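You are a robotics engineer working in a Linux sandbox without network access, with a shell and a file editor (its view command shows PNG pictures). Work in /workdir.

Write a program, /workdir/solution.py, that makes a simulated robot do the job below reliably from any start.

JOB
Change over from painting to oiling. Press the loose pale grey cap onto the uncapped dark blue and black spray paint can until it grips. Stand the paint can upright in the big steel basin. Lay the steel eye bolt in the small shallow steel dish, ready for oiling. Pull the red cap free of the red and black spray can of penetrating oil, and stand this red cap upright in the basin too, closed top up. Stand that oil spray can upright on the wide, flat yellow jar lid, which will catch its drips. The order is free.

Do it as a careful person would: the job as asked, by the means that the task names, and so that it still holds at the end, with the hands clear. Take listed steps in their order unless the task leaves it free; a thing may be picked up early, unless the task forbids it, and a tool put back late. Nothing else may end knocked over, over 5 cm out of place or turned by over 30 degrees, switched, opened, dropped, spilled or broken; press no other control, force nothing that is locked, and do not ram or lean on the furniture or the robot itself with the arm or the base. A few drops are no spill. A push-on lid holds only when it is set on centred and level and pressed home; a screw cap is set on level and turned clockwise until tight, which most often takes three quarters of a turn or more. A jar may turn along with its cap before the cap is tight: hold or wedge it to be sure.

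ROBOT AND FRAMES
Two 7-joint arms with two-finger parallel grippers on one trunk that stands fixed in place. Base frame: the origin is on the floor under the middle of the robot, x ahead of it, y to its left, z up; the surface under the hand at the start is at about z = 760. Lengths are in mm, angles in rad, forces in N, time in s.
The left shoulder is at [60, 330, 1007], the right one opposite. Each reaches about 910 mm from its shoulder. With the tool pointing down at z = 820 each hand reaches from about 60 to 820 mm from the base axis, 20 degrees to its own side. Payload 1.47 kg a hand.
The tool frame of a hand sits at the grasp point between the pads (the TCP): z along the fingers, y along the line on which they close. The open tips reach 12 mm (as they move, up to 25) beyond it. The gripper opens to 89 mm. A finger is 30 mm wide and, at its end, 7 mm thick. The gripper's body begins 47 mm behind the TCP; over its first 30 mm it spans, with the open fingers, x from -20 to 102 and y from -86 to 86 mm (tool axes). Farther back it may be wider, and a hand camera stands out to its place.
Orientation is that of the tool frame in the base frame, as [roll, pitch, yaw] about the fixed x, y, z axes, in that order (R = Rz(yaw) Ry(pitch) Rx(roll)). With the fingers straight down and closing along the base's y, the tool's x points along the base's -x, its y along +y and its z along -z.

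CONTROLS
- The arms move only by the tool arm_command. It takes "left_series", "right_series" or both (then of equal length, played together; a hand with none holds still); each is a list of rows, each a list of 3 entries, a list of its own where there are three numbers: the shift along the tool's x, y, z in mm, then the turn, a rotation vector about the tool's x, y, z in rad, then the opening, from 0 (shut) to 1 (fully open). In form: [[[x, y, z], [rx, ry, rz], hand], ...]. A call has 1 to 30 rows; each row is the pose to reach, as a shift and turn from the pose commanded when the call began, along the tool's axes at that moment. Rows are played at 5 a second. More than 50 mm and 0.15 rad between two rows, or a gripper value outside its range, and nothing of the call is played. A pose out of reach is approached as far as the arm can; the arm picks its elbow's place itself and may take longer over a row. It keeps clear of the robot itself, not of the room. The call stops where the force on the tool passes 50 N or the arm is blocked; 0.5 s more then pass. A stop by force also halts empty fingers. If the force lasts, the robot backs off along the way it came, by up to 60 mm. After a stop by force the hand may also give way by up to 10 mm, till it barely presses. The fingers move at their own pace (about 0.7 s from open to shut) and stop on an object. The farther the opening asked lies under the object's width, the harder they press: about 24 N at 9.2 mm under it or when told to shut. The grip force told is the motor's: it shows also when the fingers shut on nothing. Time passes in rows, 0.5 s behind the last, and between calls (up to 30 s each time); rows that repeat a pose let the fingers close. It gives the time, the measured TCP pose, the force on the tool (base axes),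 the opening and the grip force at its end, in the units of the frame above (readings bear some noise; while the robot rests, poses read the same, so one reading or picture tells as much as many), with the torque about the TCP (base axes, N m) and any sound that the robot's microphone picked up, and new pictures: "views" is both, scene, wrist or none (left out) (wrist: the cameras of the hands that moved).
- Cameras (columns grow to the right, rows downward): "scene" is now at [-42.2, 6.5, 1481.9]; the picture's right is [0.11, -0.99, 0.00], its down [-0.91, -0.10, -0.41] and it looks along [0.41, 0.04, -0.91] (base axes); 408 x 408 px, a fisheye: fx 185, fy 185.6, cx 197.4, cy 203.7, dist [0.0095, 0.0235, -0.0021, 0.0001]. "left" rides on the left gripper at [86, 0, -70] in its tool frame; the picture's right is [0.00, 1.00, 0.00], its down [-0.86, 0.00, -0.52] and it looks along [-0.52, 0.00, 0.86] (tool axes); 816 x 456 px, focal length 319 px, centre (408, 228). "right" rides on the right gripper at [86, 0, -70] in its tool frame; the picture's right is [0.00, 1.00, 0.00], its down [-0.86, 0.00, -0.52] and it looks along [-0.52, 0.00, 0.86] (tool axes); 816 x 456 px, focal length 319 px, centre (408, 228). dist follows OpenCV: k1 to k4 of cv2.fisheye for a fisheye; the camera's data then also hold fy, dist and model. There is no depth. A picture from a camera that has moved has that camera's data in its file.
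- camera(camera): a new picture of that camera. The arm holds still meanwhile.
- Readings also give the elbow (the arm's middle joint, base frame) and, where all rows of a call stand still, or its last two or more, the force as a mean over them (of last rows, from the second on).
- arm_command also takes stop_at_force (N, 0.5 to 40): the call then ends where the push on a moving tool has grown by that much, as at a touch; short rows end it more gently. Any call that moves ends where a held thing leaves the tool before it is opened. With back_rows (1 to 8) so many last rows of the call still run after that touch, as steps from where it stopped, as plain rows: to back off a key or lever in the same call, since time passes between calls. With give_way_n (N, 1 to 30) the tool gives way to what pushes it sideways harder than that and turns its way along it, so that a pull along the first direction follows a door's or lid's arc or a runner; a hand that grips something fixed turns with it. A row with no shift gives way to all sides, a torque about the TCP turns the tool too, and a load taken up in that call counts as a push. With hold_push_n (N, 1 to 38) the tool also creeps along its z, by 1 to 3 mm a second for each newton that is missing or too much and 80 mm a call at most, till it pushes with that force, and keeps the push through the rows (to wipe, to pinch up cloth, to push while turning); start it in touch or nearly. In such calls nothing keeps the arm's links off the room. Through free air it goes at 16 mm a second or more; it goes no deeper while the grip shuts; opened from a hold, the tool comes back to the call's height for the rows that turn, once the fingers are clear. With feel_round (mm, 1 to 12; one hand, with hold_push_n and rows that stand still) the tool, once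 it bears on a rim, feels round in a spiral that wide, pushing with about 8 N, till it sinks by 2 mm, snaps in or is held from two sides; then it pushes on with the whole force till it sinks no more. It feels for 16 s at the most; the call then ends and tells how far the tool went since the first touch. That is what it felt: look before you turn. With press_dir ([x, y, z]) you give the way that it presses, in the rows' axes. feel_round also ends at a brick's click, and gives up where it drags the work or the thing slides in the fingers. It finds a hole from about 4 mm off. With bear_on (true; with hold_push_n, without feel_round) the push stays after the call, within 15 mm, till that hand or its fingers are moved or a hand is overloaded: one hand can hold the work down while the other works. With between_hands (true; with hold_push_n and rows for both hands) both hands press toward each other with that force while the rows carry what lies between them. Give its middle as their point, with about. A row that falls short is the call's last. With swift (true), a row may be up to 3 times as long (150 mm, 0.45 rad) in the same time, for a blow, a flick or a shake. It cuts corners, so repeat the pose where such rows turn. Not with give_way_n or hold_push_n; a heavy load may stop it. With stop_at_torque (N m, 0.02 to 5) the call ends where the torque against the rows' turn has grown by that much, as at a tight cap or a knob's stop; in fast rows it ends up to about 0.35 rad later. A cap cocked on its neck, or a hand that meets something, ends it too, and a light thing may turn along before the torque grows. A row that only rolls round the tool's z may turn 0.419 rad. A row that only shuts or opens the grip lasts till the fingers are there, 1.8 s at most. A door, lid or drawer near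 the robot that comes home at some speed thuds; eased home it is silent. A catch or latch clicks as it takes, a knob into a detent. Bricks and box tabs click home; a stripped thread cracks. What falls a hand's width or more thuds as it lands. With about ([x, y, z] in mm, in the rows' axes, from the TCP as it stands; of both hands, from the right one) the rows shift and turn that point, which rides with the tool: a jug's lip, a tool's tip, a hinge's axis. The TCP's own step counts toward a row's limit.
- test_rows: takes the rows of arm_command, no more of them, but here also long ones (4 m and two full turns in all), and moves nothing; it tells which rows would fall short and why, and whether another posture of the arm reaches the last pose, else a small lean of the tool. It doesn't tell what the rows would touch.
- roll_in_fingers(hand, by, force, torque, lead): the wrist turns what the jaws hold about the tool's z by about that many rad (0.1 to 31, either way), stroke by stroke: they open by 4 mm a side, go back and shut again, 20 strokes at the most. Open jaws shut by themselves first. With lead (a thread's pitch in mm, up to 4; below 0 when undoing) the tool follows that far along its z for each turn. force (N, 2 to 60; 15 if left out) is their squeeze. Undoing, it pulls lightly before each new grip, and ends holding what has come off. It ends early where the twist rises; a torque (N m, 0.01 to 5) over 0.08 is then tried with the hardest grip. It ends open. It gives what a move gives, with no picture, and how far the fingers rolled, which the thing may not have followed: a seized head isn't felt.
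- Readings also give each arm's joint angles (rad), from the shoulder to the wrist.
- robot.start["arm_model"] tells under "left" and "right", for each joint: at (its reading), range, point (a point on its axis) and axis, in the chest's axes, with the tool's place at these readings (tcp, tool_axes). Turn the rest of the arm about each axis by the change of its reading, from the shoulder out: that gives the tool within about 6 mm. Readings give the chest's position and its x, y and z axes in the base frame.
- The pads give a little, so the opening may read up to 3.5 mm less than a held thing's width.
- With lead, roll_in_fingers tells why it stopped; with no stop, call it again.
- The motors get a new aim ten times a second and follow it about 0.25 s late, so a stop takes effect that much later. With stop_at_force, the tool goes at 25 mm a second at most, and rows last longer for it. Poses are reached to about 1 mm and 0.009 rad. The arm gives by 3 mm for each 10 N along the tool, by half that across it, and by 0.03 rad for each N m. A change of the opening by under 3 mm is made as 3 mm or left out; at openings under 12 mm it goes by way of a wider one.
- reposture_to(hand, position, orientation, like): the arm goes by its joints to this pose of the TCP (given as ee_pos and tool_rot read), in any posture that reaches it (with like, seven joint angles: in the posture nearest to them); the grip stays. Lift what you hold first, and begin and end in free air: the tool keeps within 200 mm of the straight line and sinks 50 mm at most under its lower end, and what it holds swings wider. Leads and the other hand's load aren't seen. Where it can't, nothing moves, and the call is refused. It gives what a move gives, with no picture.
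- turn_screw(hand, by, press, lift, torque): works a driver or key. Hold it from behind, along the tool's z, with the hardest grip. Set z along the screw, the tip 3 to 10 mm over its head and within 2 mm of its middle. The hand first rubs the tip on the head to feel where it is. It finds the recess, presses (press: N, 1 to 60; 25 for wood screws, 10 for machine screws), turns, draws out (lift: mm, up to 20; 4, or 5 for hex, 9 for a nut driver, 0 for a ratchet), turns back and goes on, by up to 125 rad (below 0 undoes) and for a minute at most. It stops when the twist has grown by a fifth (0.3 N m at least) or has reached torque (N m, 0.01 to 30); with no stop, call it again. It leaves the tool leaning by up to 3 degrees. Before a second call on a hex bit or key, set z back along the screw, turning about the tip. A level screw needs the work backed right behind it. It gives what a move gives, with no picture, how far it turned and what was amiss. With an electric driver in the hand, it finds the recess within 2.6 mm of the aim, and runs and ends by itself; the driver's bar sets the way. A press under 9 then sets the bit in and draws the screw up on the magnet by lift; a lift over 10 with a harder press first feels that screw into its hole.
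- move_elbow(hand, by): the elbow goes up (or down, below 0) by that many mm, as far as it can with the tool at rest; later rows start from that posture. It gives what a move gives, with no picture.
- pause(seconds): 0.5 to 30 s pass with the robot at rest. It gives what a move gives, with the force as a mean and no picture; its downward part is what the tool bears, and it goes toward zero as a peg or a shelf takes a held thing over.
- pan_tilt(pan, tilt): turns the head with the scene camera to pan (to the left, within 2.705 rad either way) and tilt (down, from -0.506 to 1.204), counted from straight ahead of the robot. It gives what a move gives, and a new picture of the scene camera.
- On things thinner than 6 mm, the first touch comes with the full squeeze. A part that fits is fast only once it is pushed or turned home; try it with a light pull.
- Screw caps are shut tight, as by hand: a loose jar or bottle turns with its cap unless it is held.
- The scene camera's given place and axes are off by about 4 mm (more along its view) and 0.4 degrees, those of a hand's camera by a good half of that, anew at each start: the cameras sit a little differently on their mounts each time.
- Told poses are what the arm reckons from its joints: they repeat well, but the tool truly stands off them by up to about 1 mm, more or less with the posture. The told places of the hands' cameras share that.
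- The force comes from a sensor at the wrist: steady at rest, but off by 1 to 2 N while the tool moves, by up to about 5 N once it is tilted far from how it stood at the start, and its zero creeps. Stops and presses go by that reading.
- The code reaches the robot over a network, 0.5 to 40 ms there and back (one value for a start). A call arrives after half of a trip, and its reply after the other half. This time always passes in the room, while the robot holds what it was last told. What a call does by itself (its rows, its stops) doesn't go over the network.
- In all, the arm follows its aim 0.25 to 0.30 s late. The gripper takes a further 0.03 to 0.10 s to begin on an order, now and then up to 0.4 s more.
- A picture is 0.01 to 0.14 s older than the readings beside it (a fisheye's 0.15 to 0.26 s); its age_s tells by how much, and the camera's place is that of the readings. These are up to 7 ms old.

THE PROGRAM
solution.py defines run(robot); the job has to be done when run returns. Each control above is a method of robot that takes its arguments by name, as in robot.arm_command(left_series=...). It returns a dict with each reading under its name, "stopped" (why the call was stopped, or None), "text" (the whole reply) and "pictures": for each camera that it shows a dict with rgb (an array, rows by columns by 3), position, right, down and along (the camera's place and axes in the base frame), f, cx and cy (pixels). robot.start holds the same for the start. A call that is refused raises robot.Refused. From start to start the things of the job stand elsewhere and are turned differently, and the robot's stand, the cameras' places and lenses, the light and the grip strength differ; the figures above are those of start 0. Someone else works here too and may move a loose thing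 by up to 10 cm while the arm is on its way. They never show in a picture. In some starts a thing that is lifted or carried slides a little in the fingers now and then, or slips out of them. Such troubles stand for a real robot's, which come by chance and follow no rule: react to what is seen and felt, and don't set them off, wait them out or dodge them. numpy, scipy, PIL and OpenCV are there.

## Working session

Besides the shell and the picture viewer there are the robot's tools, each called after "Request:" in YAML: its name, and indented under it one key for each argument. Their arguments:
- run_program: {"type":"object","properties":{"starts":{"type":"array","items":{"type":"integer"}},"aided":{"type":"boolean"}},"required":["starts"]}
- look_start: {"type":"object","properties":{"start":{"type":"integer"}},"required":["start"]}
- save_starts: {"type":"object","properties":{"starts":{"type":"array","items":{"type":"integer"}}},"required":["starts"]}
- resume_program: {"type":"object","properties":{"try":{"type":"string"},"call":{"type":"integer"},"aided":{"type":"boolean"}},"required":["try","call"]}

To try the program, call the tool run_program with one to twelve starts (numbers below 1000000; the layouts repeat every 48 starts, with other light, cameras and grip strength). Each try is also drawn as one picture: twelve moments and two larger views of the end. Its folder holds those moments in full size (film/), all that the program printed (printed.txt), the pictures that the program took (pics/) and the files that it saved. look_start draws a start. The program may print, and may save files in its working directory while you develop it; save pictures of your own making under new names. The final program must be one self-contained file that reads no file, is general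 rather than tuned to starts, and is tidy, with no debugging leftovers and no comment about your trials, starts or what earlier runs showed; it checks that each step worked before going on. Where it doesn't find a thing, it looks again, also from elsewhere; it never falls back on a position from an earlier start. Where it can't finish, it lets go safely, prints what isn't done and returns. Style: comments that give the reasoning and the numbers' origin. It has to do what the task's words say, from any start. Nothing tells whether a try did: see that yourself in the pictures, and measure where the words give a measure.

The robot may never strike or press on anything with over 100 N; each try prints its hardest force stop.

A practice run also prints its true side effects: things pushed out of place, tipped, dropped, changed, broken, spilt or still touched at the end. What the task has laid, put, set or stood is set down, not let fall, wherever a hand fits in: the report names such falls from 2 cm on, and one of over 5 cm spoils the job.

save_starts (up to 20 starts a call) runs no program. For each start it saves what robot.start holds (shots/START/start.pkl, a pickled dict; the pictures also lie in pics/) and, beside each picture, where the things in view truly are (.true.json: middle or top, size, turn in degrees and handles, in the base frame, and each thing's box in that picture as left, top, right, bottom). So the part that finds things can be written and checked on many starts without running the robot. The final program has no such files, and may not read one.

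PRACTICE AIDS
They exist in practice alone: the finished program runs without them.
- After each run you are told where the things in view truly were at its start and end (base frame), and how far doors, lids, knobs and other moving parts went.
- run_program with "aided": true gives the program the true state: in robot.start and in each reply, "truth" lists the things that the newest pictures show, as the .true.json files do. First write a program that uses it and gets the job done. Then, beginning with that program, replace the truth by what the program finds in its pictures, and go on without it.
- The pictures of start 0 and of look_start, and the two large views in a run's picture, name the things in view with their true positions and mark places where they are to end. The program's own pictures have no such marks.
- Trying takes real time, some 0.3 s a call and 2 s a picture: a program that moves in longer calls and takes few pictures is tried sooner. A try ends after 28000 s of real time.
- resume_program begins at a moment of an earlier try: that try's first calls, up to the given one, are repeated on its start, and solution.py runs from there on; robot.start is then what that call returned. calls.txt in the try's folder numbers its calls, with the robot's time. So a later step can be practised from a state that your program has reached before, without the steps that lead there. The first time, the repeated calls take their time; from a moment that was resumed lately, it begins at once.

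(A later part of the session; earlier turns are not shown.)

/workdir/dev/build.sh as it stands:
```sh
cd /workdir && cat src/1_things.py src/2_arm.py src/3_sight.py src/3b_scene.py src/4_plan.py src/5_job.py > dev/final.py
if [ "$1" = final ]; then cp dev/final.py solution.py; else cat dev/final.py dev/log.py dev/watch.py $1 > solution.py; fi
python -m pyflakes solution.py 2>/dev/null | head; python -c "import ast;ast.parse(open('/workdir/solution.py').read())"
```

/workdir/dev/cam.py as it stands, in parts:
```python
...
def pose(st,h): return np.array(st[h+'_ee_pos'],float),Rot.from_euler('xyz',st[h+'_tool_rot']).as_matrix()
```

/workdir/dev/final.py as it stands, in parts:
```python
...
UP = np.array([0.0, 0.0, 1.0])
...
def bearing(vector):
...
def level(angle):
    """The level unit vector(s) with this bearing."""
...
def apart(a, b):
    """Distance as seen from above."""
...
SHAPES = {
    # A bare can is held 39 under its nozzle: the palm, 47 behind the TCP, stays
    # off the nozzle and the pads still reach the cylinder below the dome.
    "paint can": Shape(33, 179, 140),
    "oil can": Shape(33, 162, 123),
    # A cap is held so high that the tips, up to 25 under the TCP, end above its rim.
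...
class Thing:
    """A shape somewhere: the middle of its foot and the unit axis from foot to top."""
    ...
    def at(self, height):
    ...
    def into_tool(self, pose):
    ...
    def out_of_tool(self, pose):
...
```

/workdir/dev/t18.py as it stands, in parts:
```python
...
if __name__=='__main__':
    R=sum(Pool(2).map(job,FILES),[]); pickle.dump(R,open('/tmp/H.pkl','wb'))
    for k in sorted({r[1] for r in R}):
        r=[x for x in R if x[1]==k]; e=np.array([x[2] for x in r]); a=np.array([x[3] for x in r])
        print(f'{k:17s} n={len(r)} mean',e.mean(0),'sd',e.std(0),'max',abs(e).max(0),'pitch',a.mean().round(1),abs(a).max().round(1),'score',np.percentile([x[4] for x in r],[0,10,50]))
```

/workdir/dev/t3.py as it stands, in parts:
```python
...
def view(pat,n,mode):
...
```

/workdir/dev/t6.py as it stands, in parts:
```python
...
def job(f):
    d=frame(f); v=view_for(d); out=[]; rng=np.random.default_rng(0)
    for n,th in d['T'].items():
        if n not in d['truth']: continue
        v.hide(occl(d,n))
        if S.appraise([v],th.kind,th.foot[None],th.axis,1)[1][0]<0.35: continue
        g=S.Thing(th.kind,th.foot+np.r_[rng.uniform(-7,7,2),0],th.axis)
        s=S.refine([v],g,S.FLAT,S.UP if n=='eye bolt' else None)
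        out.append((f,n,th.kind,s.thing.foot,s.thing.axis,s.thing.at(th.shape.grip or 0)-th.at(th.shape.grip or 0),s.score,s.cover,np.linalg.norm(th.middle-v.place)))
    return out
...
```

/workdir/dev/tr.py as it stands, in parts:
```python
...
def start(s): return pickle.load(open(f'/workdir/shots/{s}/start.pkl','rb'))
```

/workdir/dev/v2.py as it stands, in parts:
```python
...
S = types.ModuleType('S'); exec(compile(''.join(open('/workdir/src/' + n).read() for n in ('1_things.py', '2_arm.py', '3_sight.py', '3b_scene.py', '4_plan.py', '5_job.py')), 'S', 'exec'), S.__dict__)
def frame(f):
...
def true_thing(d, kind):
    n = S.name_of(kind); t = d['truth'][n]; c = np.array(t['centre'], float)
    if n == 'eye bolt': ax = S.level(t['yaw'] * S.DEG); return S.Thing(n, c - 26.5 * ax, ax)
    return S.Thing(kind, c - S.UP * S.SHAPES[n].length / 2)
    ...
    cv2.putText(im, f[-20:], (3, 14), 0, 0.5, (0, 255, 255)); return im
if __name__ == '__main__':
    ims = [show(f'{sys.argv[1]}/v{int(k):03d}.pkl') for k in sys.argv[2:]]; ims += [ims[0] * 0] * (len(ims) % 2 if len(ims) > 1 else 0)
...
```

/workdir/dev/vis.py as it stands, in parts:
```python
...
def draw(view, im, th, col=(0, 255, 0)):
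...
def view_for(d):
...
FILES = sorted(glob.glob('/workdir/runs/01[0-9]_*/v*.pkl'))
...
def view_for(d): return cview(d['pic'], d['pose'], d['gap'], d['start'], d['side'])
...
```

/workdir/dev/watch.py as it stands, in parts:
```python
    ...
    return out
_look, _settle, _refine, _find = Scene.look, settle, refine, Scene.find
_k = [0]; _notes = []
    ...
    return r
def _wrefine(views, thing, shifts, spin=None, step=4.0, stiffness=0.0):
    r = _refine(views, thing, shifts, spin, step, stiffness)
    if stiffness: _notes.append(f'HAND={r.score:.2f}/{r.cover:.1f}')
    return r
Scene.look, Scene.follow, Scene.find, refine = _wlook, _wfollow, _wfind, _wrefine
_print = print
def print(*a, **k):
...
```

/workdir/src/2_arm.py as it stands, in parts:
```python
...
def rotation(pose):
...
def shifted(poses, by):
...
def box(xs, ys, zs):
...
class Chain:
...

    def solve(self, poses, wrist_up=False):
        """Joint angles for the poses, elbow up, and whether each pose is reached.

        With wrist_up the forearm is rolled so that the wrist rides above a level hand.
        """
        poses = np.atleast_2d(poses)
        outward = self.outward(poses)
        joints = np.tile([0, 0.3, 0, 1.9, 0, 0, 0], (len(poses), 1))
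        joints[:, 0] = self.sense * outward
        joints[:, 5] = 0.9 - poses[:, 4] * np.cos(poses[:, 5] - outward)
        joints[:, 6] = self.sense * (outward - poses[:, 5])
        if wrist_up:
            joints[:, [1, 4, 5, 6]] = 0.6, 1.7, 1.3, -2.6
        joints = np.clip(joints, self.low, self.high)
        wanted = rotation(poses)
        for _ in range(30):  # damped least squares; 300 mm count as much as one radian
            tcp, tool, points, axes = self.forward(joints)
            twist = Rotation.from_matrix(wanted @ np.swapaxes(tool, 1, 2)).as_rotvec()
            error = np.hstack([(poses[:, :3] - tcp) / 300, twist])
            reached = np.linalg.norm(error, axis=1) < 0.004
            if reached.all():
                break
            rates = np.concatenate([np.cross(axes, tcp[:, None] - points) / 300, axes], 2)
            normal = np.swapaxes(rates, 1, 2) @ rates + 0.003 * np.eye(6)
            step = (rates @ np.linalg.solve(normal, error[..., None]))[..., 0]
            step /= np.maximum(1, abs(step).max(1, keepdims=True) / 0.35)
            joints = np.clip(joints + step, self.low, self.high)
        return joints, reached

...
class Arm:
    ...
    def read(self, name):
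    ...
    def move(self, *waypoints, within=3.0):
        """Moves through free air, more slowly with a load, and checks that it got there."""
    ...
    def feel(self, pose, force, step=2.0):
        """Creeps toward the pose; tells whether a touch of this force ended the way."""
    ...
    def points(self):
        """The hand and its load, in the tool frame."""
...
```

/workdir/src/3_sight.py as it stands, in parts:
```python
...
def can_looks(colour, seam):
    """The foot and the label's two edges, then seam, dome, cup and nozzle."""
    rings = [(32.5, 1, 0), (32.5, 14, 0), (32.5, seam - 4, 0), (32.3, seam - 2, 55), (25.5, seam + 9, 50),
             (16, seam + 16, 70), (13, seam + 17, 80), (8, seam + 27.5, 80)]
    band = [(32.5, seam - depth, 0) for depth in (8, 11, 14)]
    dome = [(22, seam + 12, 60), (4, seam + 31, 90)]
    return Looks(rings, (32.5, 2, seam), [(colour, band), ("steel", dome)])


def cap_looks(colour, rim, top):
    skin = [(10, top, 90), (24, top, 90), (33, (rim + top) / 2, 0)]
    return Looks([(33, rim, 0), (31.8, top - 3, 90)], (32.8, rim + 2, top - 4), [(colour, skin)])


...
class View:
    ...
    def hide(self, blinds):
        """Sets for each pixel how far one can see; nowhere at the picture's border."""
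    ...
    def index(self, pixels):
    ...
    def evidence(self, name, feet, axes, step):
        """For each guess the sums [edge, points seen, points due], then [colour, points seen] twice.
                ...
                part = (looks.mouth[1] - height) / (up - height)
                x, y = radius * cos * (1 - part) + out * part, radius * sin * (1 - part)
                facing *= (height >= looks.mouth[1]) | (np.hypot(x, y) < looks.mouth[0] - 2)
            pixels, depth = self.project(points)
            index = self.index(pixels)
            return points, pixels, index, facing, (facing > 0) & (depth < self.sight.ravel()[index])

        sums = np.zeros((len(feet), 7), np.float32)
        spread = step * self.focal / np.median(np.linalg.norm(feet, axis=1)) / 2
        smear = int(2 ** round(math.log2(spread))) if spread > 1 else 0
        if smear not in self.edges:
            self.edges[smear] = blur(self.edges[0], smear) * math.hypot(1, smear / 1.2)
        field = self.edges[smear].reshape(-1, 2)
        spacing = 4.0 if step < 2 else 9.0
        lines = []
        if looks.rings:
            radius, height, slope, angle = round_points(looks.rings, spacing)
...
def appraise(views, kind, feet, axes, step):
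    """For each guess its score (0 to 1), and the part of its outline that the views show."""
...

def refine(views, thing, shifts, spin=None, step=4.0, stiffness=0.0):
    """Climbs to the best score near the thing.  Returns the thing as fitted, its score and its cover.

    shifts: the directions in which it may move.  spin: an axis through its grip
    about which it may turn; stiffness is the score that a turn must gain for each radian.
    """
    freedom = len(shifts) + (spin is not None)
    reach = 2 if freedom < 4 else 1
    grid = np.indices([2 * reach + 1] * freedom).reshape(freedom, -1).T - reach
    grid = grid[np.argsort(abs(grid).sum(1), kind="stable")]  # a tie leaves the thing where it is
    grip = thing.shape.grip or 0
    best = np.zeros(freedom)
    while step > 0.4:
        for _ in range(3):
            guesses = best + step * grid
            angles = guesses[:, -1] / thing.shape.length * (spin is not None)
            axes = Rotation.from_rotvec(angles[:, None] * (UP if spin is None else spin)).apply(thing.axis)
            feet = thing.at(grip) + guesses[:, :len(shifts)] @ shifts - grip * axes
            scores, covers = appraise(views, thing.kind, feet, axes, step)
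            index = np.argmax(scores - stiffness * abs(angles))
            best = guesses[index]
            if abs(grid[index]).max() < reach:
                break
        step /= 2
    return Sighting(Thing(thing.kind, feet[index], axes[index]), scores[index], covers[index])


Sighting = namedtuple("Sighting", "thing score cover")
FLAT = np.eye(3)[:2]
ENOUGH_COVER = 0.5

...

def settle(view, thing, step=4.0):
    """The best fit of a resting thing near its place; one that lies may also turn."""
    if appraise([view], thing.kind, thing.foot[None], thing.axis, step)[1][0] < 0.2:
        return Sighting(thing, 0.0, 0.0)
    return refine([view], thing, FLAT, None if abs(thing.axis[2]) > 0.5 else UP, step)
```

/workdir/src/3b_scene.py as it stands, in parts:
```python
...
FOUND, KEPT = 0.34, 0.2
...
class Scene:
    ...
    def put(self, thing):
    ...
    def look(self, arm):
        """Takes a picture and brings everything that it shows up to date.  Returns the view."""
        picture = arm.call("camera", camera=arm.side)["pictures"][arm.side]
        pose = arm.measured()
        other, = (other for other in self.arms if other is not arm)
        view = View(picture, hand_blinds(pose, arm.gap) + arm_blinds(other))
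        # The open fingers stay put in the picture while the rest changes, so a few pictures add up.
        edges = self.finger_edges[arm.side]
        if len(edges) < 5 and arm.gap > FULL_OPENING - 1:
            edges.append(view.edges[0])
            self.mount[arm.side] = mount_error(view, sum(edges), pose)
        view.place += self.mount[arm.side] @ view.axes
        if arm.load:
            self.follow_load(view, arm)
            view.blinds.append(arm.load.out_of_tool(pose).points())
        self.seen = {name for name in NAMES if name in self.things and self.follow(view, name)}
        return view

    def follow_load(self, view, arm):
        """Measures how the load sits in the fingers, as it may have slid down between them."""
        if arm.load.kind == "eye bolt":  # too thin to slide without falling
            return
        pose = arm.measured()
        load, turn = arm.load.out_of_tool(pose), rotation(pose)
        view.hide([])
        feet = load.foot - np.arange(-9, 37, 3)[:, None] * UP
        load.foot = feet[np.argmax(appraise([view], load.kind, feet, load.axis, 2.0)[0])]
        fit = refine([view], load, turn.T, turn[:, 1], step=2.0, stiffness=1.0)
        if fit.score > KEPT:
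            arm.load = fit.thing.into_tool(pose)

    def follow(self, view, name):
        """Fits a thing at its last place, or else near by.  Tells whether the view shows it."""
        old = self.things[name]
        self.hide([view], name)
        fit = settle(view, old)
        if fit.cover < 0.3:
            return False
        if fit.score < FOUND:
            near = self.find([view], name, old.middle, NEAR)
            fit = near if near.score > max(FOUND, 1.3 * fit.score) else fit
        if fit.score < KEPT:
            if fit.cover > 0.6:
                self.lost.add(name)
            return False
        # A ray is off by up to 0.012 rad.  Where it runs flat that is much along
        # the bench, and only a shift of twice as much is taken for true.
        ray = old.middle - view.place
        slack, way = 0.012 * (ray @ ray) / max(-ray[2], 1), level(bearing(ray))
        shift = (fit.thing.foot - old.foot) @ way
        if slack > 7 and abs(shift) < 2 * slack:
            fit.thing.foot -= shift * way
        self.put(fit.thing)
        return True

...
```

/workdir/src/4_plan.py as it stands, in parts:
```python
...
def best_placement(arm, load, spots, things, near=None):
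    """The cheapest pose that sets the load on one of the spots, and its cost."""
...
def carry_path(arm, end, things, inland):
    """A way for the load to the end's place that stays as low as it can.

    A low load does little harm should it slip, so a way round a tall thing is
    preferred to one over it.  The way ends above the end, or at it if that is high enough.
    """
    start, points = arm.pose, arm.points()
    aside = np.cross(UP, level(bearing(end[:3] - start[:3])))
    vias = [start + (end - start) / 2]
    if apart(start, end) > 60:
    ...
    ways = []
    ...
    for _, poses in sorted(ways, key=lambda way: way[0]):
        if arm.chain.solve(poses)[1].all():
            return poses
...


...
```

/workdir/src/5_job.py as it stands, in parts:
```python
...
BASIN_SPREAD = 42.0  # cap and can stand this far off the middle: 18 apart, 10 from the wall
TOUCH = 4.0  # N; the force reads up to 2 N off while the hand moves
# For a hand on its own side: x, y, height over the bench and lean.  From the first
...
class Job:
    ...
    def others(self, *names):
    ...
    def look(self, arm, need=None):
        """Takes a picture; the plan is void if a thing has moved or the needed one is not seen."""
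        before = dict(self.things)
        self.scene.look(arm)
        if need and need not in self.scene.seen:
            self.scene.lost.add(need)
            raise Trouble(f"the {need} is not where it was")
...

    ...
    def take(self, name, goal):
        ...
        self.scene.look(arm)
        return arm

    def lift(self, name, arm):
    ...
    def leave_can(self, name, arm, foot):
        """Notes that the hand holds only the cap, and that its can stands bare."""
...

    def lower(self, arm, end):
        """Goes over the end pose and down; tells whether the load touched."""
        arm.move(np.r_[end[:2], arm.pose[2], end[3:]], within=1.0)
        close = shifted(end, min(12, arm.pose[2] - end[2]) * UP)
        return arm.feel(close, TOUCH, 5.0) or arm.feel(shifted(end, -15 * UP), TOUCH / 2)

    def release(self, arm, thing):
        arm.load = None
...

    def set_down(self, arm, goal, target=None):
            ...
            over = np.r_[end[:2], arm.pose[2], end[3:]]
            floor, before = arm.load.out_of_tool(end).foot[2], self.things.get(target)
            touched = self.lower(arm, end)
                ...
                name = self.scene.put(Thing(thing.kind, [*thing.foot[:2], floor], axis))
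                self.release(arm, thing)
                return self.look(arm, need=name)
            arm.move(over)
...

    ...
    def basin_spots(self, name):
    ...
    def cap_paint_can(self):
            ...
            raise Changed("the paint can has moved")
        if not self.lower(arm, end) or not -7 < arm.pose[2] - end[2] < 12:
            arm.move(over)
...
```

View /workdir/dev/m1.png

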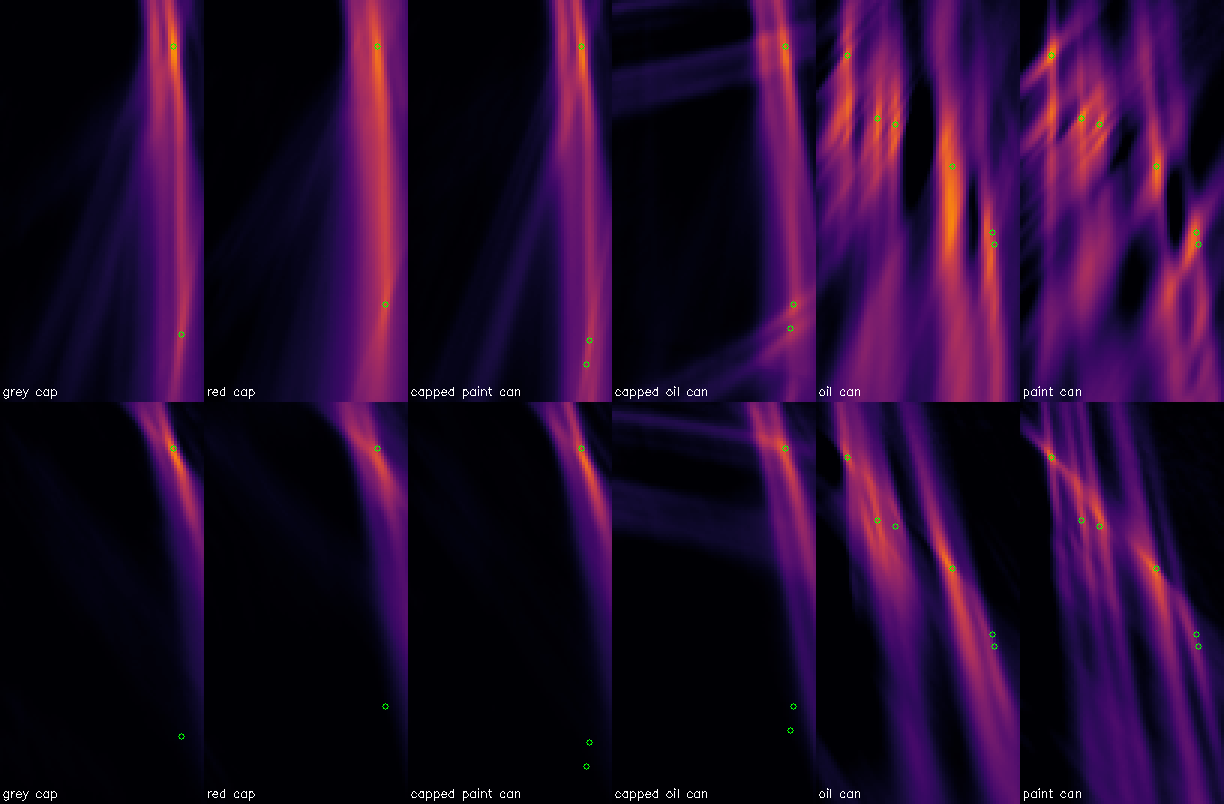

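```bash
cd /workdir && python - <<'E'
def rep(a,b):
    global s
    assert s.count(a)>=1,a
    s=s.replace(a,b)
s=open('src/3_sight.py').read()
rep("rings = [(32.5, 1, 0), (32.5, 14, 0), (32.5, seam - 4, 0), (32.3, seam - 2, 55), (25.5, seam + 9, 50),\n             (16, seam + 16, 70), (13, seam + 17, 80), (8, seam + 27.5, 80)]",
    "rings = [(32.5, 1, 0), (32.5, 14, 0), (32, seam - 4, 0), (31.5, seam - 2, 55), (25.2, seam + 9, 50),\n             (16, seam + 16.5, 70), (13, seam + 17, 80), (8, seam + 27.5, 80)]")
rep("(31.8, top - 3, 90)], (32.8,","(31.6, top - 4, 90)], (32.7,")
rep("spread = step * self.focal / np.median(np.linalg.norm(feet, axis=1)) / 2","spread = max(step, 1.2) * self.focal / np.median(np.hypot(out, up - looks.patches[-1][1][0][1])) / 2")
open('src/3_sight.py','w').write(s)
s=open('src/3b_scene.py').read()
a=s.index("        load, turn = arm.load.out_of_tool(pose)"); b=s.index("        if fit.score > KEPT:\n            arm.load")
s=s[:a]+'''        load, pads = arm.load.out_of_tool(pose), rotation(pose)[:, 1]
        view.hide([])
        feet = load.foot - np.arange(-9, 37, 3)[:, None] * UP
        slid = Thing(load.kind, feet[np.argmax(appraise([view], load.kind, feet, load.axis, 2.0)[0])], load.axis)
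        fit = refine([view], slid, np.eye(3), pads, step=2.0, stiffness=2.0)
        if abs(fit.thing.foot[2] - load.foot[2]) < 5:  # one picture tells the height no better than this
            fit = refine([view], load, FLAT, pads, step=2.0, stiffness=2.0)
'''+s[b:]
open('src/3b_scene.py','w').write(s)
E
cd dev && cat > t20.py <<'E'
from vis import *
from multiprocessing import Pool
cv2.setNumThreads(1)
def job(f):
    d=pickle.load(open(f,'rb')); l=d['loads'][d['side']]
    if not l or l[0]=='eye bolt': return []
    d=frame(f); v=view_for(d); L=d['load']; n=L.kind.replace('capped ','')
    if n not in d['truth']: return []
    L.foot=np.array(d['truth'][n]['centre'])-L.axis*S.SHAPES[n].length/2
    turn=S.rotation(d['pose']); out=[]
    for sl in (0,15):
        load=S.Thing(L.kind,L.foot+np.r_[np.random.uniform(-2,2,2),sl],L.axis); pads=turn[:,1]
        feet = load.foot - np.arange(-9, 37, 3)[:, None] * S.UP
        slid = S.Thing(load.kind, feet[np.argmax(S.appraise([v], load.kind, feet, load.axis, 2.0)[0])], load.axis)
        s = S.refine([v], slid, np.eye(3), pads, step=2.0, stiffness=2.0)
        if abs(s.thing.foot[2] - load.foot[2]) < 5: s = S.refine([v], load, S.FLAT, pads, step=2.0, stiffness=2.0)
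        grip=L.shape.grip; e=v.evidence(L.kind,s.thing.foot[None],s.thing.axis,1)[0]; h=d['pose'][5]
        out.append((f,L.kind,np.array([S.level(h),S.level(h+np.pi/2),S.UP])@(s.thing.at(grip)-L.at(grip)),np.degrees(np.cross(L.axis,s.thing.axis)@turn[:,1]),s.score,e,sl))
    return out
if __name__=='__main__':
    R=sum(Pool(2).map(job,FILES),[]); pickle.dump(R,open('/tmp/H.pkl','wb'))
    for sl in(0,15):
      for k in sorted({r[1] for r in R}):
        r=[x for x in R if x[1]==k and x[6]==sl]; e=np.array([x[2] for x in r]); a=np.array([x[3] for x in r]); E=np.array([x[5] for x in r])
        print(f'{k:17s} n={len(r)} mean',e.mean(0),'sd',e.std(0),'max',abs(e).max(0),'pitch',abs(a).max().round(1),'score',np.percentile([x[4] for x in r],[0,10,50]),'' if sl else E.mean(0).round())
E
python t20.py
cat > t21.py <<'E'
from v2 import *
from tr import start
d=pickle.load(open('/workdir/runs/015_start0/v020.pkl','rb'))
class R: start=start(0)
j=S.Job(R); j.things.update({n:S.Thing(*t) for n,t in d['things'].items()}); j.scene.ground=[p[:2] for t in j.things.values() for p in t.points()]
arm=j.right; pull=np.array([691.5,124,919,0,30*S.DEG,75*S.DEG]); arm.load=j.things['oil can'].into_tool(pull); j.leave_can('oil can',arm,j.things['oil can'].foot); arm.pose=S.shifted(pull,65*S.UP); arm.readings['right_finger_gap']=65.5
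end,c=S.best_placement(arm,arm.load,j.basin_spots('red cap'),j.others(),arm.pose); print(end,c)
sol=arm.chain.solve
def solve(p,*a):
    r=sol(p,*a); print(''.join('.X'[int(not o)] for o in r[1]), p[~r[1]][:1], r[0][~r[1]][:1]); return r
arm.chain.solve=solve
stop=S.shifted(end,100*S.UP); print(arm.chain.low,arm.chain.high)
try: S.carry_path(arm,stop,j.others(),j.inland)
except Exception as e: print(e)
E
python t21.py
```

```text
capped oil can    n=18 mean [-1.22  0.17 -2.03] sd [1.73 1.04 2.89] max [4.24 2.36 7.  ] pitch 0.7 score [0.5  0.5  0.58] [ 74. 107. 113.   0.   0.  14.  15.]
capped paint can  n=52 mean [-0.58  1.16 -4.31] sd [1.91 1.78 7.76] max [ 4.69  4.   26.5 ] pitch 2.4 score [0.38 0.46 0.54] [ 84. 127. 137.   0.   0.  11.  14.]
grey cap          n=22 mean [-0.64  0.75  0.  ] sd [1.78 1.18 0.  ] max [4.79 2.44 0.  ] pitch 0.0 score [0.53 0.58 0.63] [47. 66. 76. 12. 14.  0.  0.]
oil can           n=38 mean [-1.3   0.56 -6.11] sd [1.49 1.04 5.38] max [ 4.51  2.75 12.  ] pitch 0.4 score [0.35 0.39 0.43] [130. 242. 256.   0.   0.   7.  10.]
red cap           n=61 mean [-0.58  0.81 -0.81] sd [2.37 1.99 5.22] max [ 7.71  5.01 30.5 ] pitch 0.6 score [0.45 0.57 0.71] [50. 65. 72. 13. 15.  0.  0.]
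capped oil can    n=18 mean [-0.68  0.2  -1.81] sd [1.36 0.96 2.21] max [3.93 2.41 6.5 ] pitch 0.3 score [0.5  0.52 0.59] 
capped paint can  n=52 mean [-0.48  1.1  -1.93] sd [1.63 1.8  7.58] max [ 4.61  4.3  20.  ] pitch 1.7 score [0.38 0.43 0.54] 
grey cap          n=22 mean [-0.61  0.85  0.52] sd [1.76 1.18 3.2 ] max [ 4.72  2.41 15.  ] pitch 0.6 score [0.27 0.57 0.64] 
oil can           n=38 mean [-1.17  0.53 -5.16] sd [1.43 1.1  6.18] max [ 5.38  2.9  13.5 ] pitch 0.5 score [0.38 0.39 0.44] 
red cap           n=61 mean [-0.88  0.77 -1.02] sd [2.58 1.82 4.23] max [ 8.22  4.02 20.5 ] pitch 0.6 score [0.46 0.63 0.74] 
[ 569.53 -283.17  794.      0.      0.52   -0.  ] -2.5996022695723
[-2.93 -1.9  -2.93  0.8  -2.93 -1.54 -2.93] [2.93 1.94 2.93 3.04 2.93 2.99 2.93]
X.................................... [[691.5  124.   979.     0.     0.52   1.31]] [[ 0.47  0.93  0.14  0.8   0.28  1.06 -0.87]]
X............................................ [[691.5  124.   979.     0.     0.52   1.31]] [[ 0.47  0.93  0.14  0.8   0.28  1.06 -0.87]]
X................................ [[691.5  124.   979.     0.     0.52   1.31]] [[ 0.47  0.93  0.14  0.8   0.28  1.06 -0.87]]
X................................ [[691.5  124.   979.     0.     0.52   1.31]] [[ 0.47  0.93  0.14  0.8   0.28  1.06 -0.87]]
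X.................................... [[691.5  124.   979.     0.     0.52   1.31]] [[ 0.47  0.93  0.14  0.8   0.28  1.06 -0.87]]
X.......................................... [[691.5  124.   979.     0.     0.52   1.31]] [[ 0.47  0.93  0.14  0.8   0.28  1.06 -0.87]]
X................................ [[691.5  124.   979.     0.     0.52   1.31]] [[ 0.47  0.93  0.14  0.8   0.28  1.06 -0.87]]
X.............................. [[691.5  124.   979.     0.     0.52   1.31]] [[ 0.47  0.93  0.14  0.8   0.28  1.06 -0.87]]
X.................................... [[691.5  124.   979.     0.     0.52   1.31]] [[ 0.47  0.93  0.14  0.8   0.28  1.06 -0.87]]
no way to carry the red cap
```

```bash
cd /workdir/dev && cat > t22.py <<'E'
from vis import *
R=[r for r in pickle.load(open('/tmp/H.pkl','rb')) if r[6]==0]; ims=[]
for k in('red cap','capped paint can','oil can'):
  for r in sorted([r for r in R if r[1]==k],key=lambda r:-abs(r[2][2]))[:6:2]:
    d=frame(r[0]); v=view_for(d); L=d['load']; n=L.kind.replace('capped ',''); L.foot=np.array(d['truth'][n]['centre'])-L.axis*S.SHAPES[n].length/2
    im=d['pic']['rgb'][...,::-1].copy(); draw(v,im,L); h=d['pose'][5]
    draw(v,im,S.Thing(L.kind,L.foot+r[2]@np.array([S.level(h),S.level(h+np.pi/2),S.UP]),L.axis),(255,0,255))
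    im=cv2.resize(im[196:456,248:568],None,fx=1.3,fy=1.3); cv2.putText(im,f'{r[0][-14:-4]} {r[2].round()} s{r[4]:.2f} l{d["pose"][4]/S.DEG:.0f}',(2,12),0,0.4,(0,255,255)); ims.append(im)
cv2.imwrite('m1.png',np.vstack([np.hstack(ims[i:i+3]) for i in(0,3,6)]))
E
python t22.py
```

```text
(no output)
```

View /workdir/dev/m1.png

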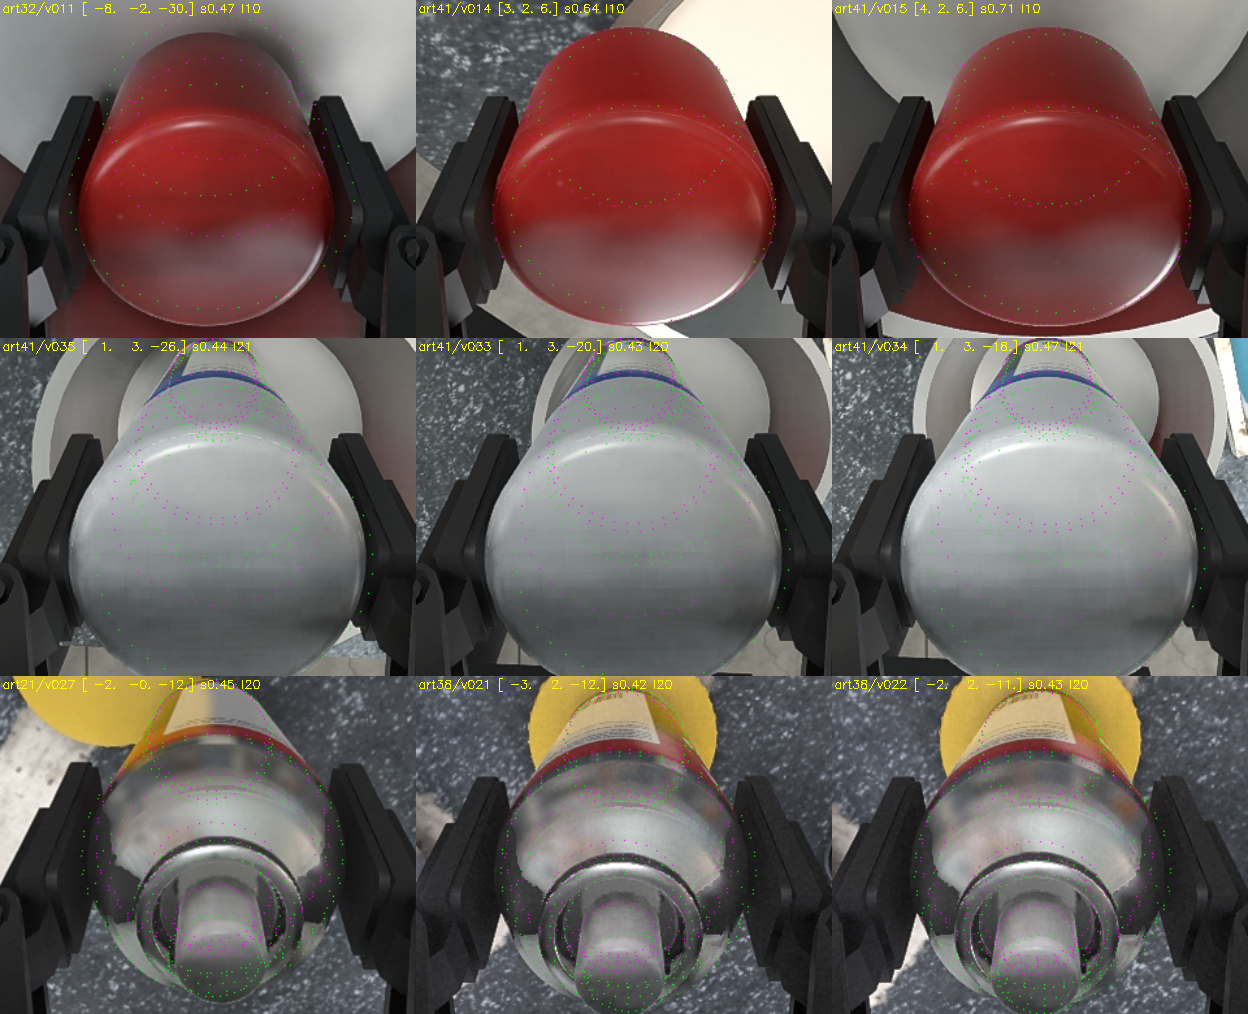

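```bash
cd /workdir && python - <<'E'
def rep(a,b):
    global s
    assert s.count(a)>=1,a
    s=s.replace(a,b)
s=open('src/3b_scene.py').read()
a=s.index("    def follow_load("); b=s.index("    def follow(self")
s=s[:a]+s[b:]
rep("            self.follow_load(view, arm)\n","")
open('src/3b_scene.py','w').write(s)
s=open('src/3_sight.py').read()
a=s.index("def refine("); b=s.index("Sighting = namedtuple")
s=s[:a]+'''def settle(view, thing, step=4.0):
    """Climbs to the best score near a thing's place, in ever finer steps; one that lies may also turn."""
    if appraise([view], thing.kind, thing.foot[None], thing.axis, step)[1][0] < 0.2:
        return Sighting(thing, 0.0, 0.0)
    span = [0, -1, 1, -2, 2]  # in this order a tie leaves the thing where it is
    grid = box(span, span, span if abs(thing.axis[2]) < 0.5 else [0])
    half, best = thing.shape.length / 2, np.zeros(3)
    while step > 0.4:
        for _ in range(3):
            guesses = best + step * grid
            axes = Rotation.from_rotvec(guesses * UP / thing.shape.length).apply(thing.axis)
            feet = thing.middle + guesses * [1, 1, 0] - half * axes
            scores, covers = appraise([view], thing.kind, feet, axes, step)
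            index = np.argmax(scores)
            best = guesses[index]
            if abs(grid[index]).max() < 2:
                break
        step /= 2
    return Sighting(Thing(thing.kind, feet[index], axes[index]), scores[index], covers[index])


'''+s[b:]
rep("FLAT = np.eye(3)[:2]\n","")
s=s[:s.index("def settle(view, thing, step=4.0):\n    \"\"\"The best fit of a resting")]
open('src/3_sight.py','w').write(s)

s=open('src/2_arm.py').read()
rep('''    def solve(self, poses, wrist_up=False):
        """Joint angles for the poses, elbow up, and whether each pose is reached.
''','''    def solve(self, poses, wrist_up=False, slack=1.2):
        """Joint angles for the poses, elbow up, and whether each pose is reached within the slack.
''')
rep("reached = np.linalg.norm(error, axis=1) < 0.004","reached = np.linalg.norm(error, axis=1) < slack / 300")
open('src/2_arm.py','w').write(s)
s=open('src/4_plan.py').read()
rep("        if arm.chain.solve(poses)[1].all():","        if arm.chain.solve(poses, slack=15)[1].all():  # in passing, the elbow may open a little more")
open('src/4_plan.py','w').write(s)
s=open('src/5_job.py').read()
rep('''        self.scene.look(arm)
        return arm
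''','''        return arm
''')
a=s.index('    def lower(self'); b=s.index('    def release(')
s=s[:a]+'''    def lower(self, arm, end):
        """Goes over the end pose and down; tells whether the load came to bear at about that height."""
        arm.move(np.r_[end[:2], arm.pose[2], end[3:]], within=1.0)
        arm.feel(shifted(end, 10 * UP), TOUCH, 5.0)
        return arm.feel(shifted(end, -12 * UP), TOUCH / 2) and arm.pose[2] - end[2] < MOST_SLIDE

'''+s[b:]
a=s.index("            floor, before = arm.load"); b=s.index("                self.release(arm, thing)\n                return self.look")
s=s[:a]+'''            before = self.things.get(target)
            bears = self.lower(arm, end)
            self.scene.look(arm)
            stayed = not target or (target not in self.scene.lost and apart(self.things[target].foot, before.foot) < 10)
            if bears and stayed:
                thing = arm.load.out_of_tool(end)
                thing.axis = UP if thing.upright else level(bearing(thing.axis))
                name = self.scene.put(thing)
'''+s[b:]
rep("        if not self.lower(arm, end) or not -7 < arm.pose[2] - end[2] < 12:","        if not self.lower(arm, end):")
rep("TOUCH = 4.0 ","MOST_SLIDE = 26.0  # a load that touches higher than this rests on something else\nTOUCH = 4.0 ")
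open('src/5_job.py','w').write(s)
s=open('dev/watch.py').read()
rep("_look, _settle, _refine, _find = Scene.look, settle, refine, Scene.find","_look, _settle, _find = Scene.look, settle, Scene.find")
a=s.index("def _wrefine"); b=s.index("_print = print")
s=s[:a]+"Scene.look, Scene.follow, Scene.find = _wlook, _wfollow, _wfind\n"+s[b:]
open('dev/watch.py','w').write(s)
s=open('dev/t6.py').read()
rep("s=S.refine([v],g,S.FLAT,S.UP if n=='eye bolt' else None)","s=S.settle(v,g)")
open('dev/t6.py','w').write(s)
E
sh dev/build.sh; cd dev; python t6.py
```

```text
736 44.32737994194031
basin             d>  0 n= 32 err [3.  5.3 6.1 6.1] score [0.27 0.29 0.31 0.41 0.51]
basin             d>300 n=190 err [ 3.7  8.3 24.9 26.7] score [0.26 0.33 0.49 0.7  0.82]
capped oil can    d>  0 n= 76 err [2.1 3.6 5.9 6.3] score [0.43 0.43 0.48 0.58 0.65]
capped oil can    d>300 n= 57 err [ 2.7  4.8  9.8 11.7] score [0.46 0.46 0.49 0.55 0.59]
capped paint can  d>  0 n= 75 err [2.3 3.7 5.4 5.5] score [0.45 0.46 0.47 0.56 0.62]
capped paint can  d>300 n= 36 err [3.  4.4 5.6 6. ] score [0.28 0.28 0.4  0.51 0.62]
dish              d>  0 n= 62 err [1.3 3.1 4.7 5.9] score [0.37 0.41 0.43 0.51 0.59]
dish              d>300 n=123 err [2.5 5.  6.7 7.2] score [0.26 0.38 0.43 0.48 0.54]
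eye bolt          d>  0 n= 93 err [1.8 3.5 4.5 6.3] score [0.1  0.33 0.43 0.53 0.63]
eye bolt          d>300 n=326 err [ 2.3  4.7  8.8 22.9] score [0.09 0.23 0.4  0.51 0.61]
grey cap          d>  0 n= 42 err [2.2 3.4 7.1 8. ] score [0.48 0.55 0.61 0.67 0.73]
grey cap          d>300 n=133 err [ 2.4  5.7 10.6 15.8] score [0.4  0.48 0.52 0.68 0.75]
oil can           d>  0 n= 68 err [1.  2.6 3.7 4.7] score [0.27 0.28 0.48 0.52 0.57]
oil can           d>300 n= 55 err [2.1 4.  4.7 4.7] score [0.41 0.42 0.43 0.51 0.57]
paint can         d>  0 n= 68 err [2.  6.5 8.5 9.4] score [0.39 0.4  0.45 0.52 0.57]
paint can         d>300 n= 81 err [ 3.2  6.6 13.9 28.4] score [0.16 0.37 0.45 0.51 0.56]
red cap           d>  0 n= 36 err [2.  4.  5.3 5.6] score [0.57 0.58 0.65 0.71 0.75]
red cap           d>300 n=156 err [2.4 4.7 6.8 8.8] score [0.43 0.52 0.59 0.65 0.72]
yellow lid        d>  0 n= 45 err [1.6 2.7 3.2 3.3] score [0.5  0.51 0.55 0.61 0.67]
yellow lid        d>300 n=244 err [ 2.3  4.2 10.  14.5] score [0.37 0.47 0.61 0.68 0.73]
```

Request:
run_program:
  starts: [0]
  aided: true

```text
start 0: the program ran to its end; ended at 238 s after 154 calls; force stops 0; side effects: none; picture: runs/016_start0/film.png
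truly, at the start (base frame, mm): spray can middle [688.0, 6.0, 849.0], turned -165.0 degrees; steel basin middle [520.0, -280.0, 797.0], turned -90.0 degrees; eye bolt middle [527.0, 45.0, 764.0], turned 80.0 degrees; steel parts dish middle [426.0, 524.0, 781.0], turned 21.0 degrees; penetrating oil can middle [690.0, 126.0, 841.0], turned 79.0 degrees; lid middle [690.0, 126.0, 913.0], turned 79.0 degrees; yellow jar lid middle [630.0, 300.0, 768.0], turned -90.0 degrees; lid middle [450.0, -50.0, 786.0], turned -90.0 degrees
truly, at the end (base frame, mm): spray can middle [476.0, -277.0, 853.0], turned 179.0 degrees; steel basin middle [520.0, -280.0, 797.0], turned -90.0 degrees; eye bolt middle [427.0, 526.0, 778.0], turned 30.0 degrees; steel parts dish middle [426.0, 524.0, 781.0], turned 21.0 degrees; penetrating oil can middle [631.0, 302.0, 857.0], turned 95.0 degrees; lid middle [561.0, -282.0, 787.0], turned 25.0 degrees; yellow jar lid middle [630.0, 300.0, 768.0], turned -90.0 degrees; lid middle [476.0, -277.0, 937.0], turned -106.0 degrees; parts case latch middle [557.0, 766.0, 810.0], turned to -0.0 degrees (shut 0.0, open 90.0)
truly, parts that move: parts case latch turns from 0 (shut) to 90 (open) degrees: -0 at the start, -0 to -0 on the way, -0 at the end; top middle drawer unit drawer slides from 0 (shut) to 455 (open) mm: 0 at the start, 0 to 0 on the way, 0 at the end; green motor shaft turns from 0 (shut) to 360 (open) degrees: -0 at the start, -0 to -0 on the way, -0 at the end; second middle drawer unit drawer slides from 0 (shut) to 455 (open) mm: 0 at the start, 0 to 0 on the way, 0 at the end; blue pliers handle turns from 0 (shut) to 32 (open) degrees: 0 at the start, 0 to 0 on the way, 0 at the end; red pliers handle turns from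 0 (shut) to 32 (open) degrees: -0 at the start, -0 to -0 on the way, -0 at the end; third middle drawer unit drawer slides from 0 (shut) to 455 (open) mm: 0 at the start, 0 to 0 on the way, 0 at the end; top left drawer unit drawer slides from 0 (shut) to 455 (open) mm: 0 at the start, 0 to 0 on the way, 0 at the end
Next: pull the red cap off the oil can
Next: stand the oil can on the yellow lid
Next: set the grey cap on the paint can
Next: stand the paint can in the basin
Next: lay the eye bolt in the dish
The job is done.
```

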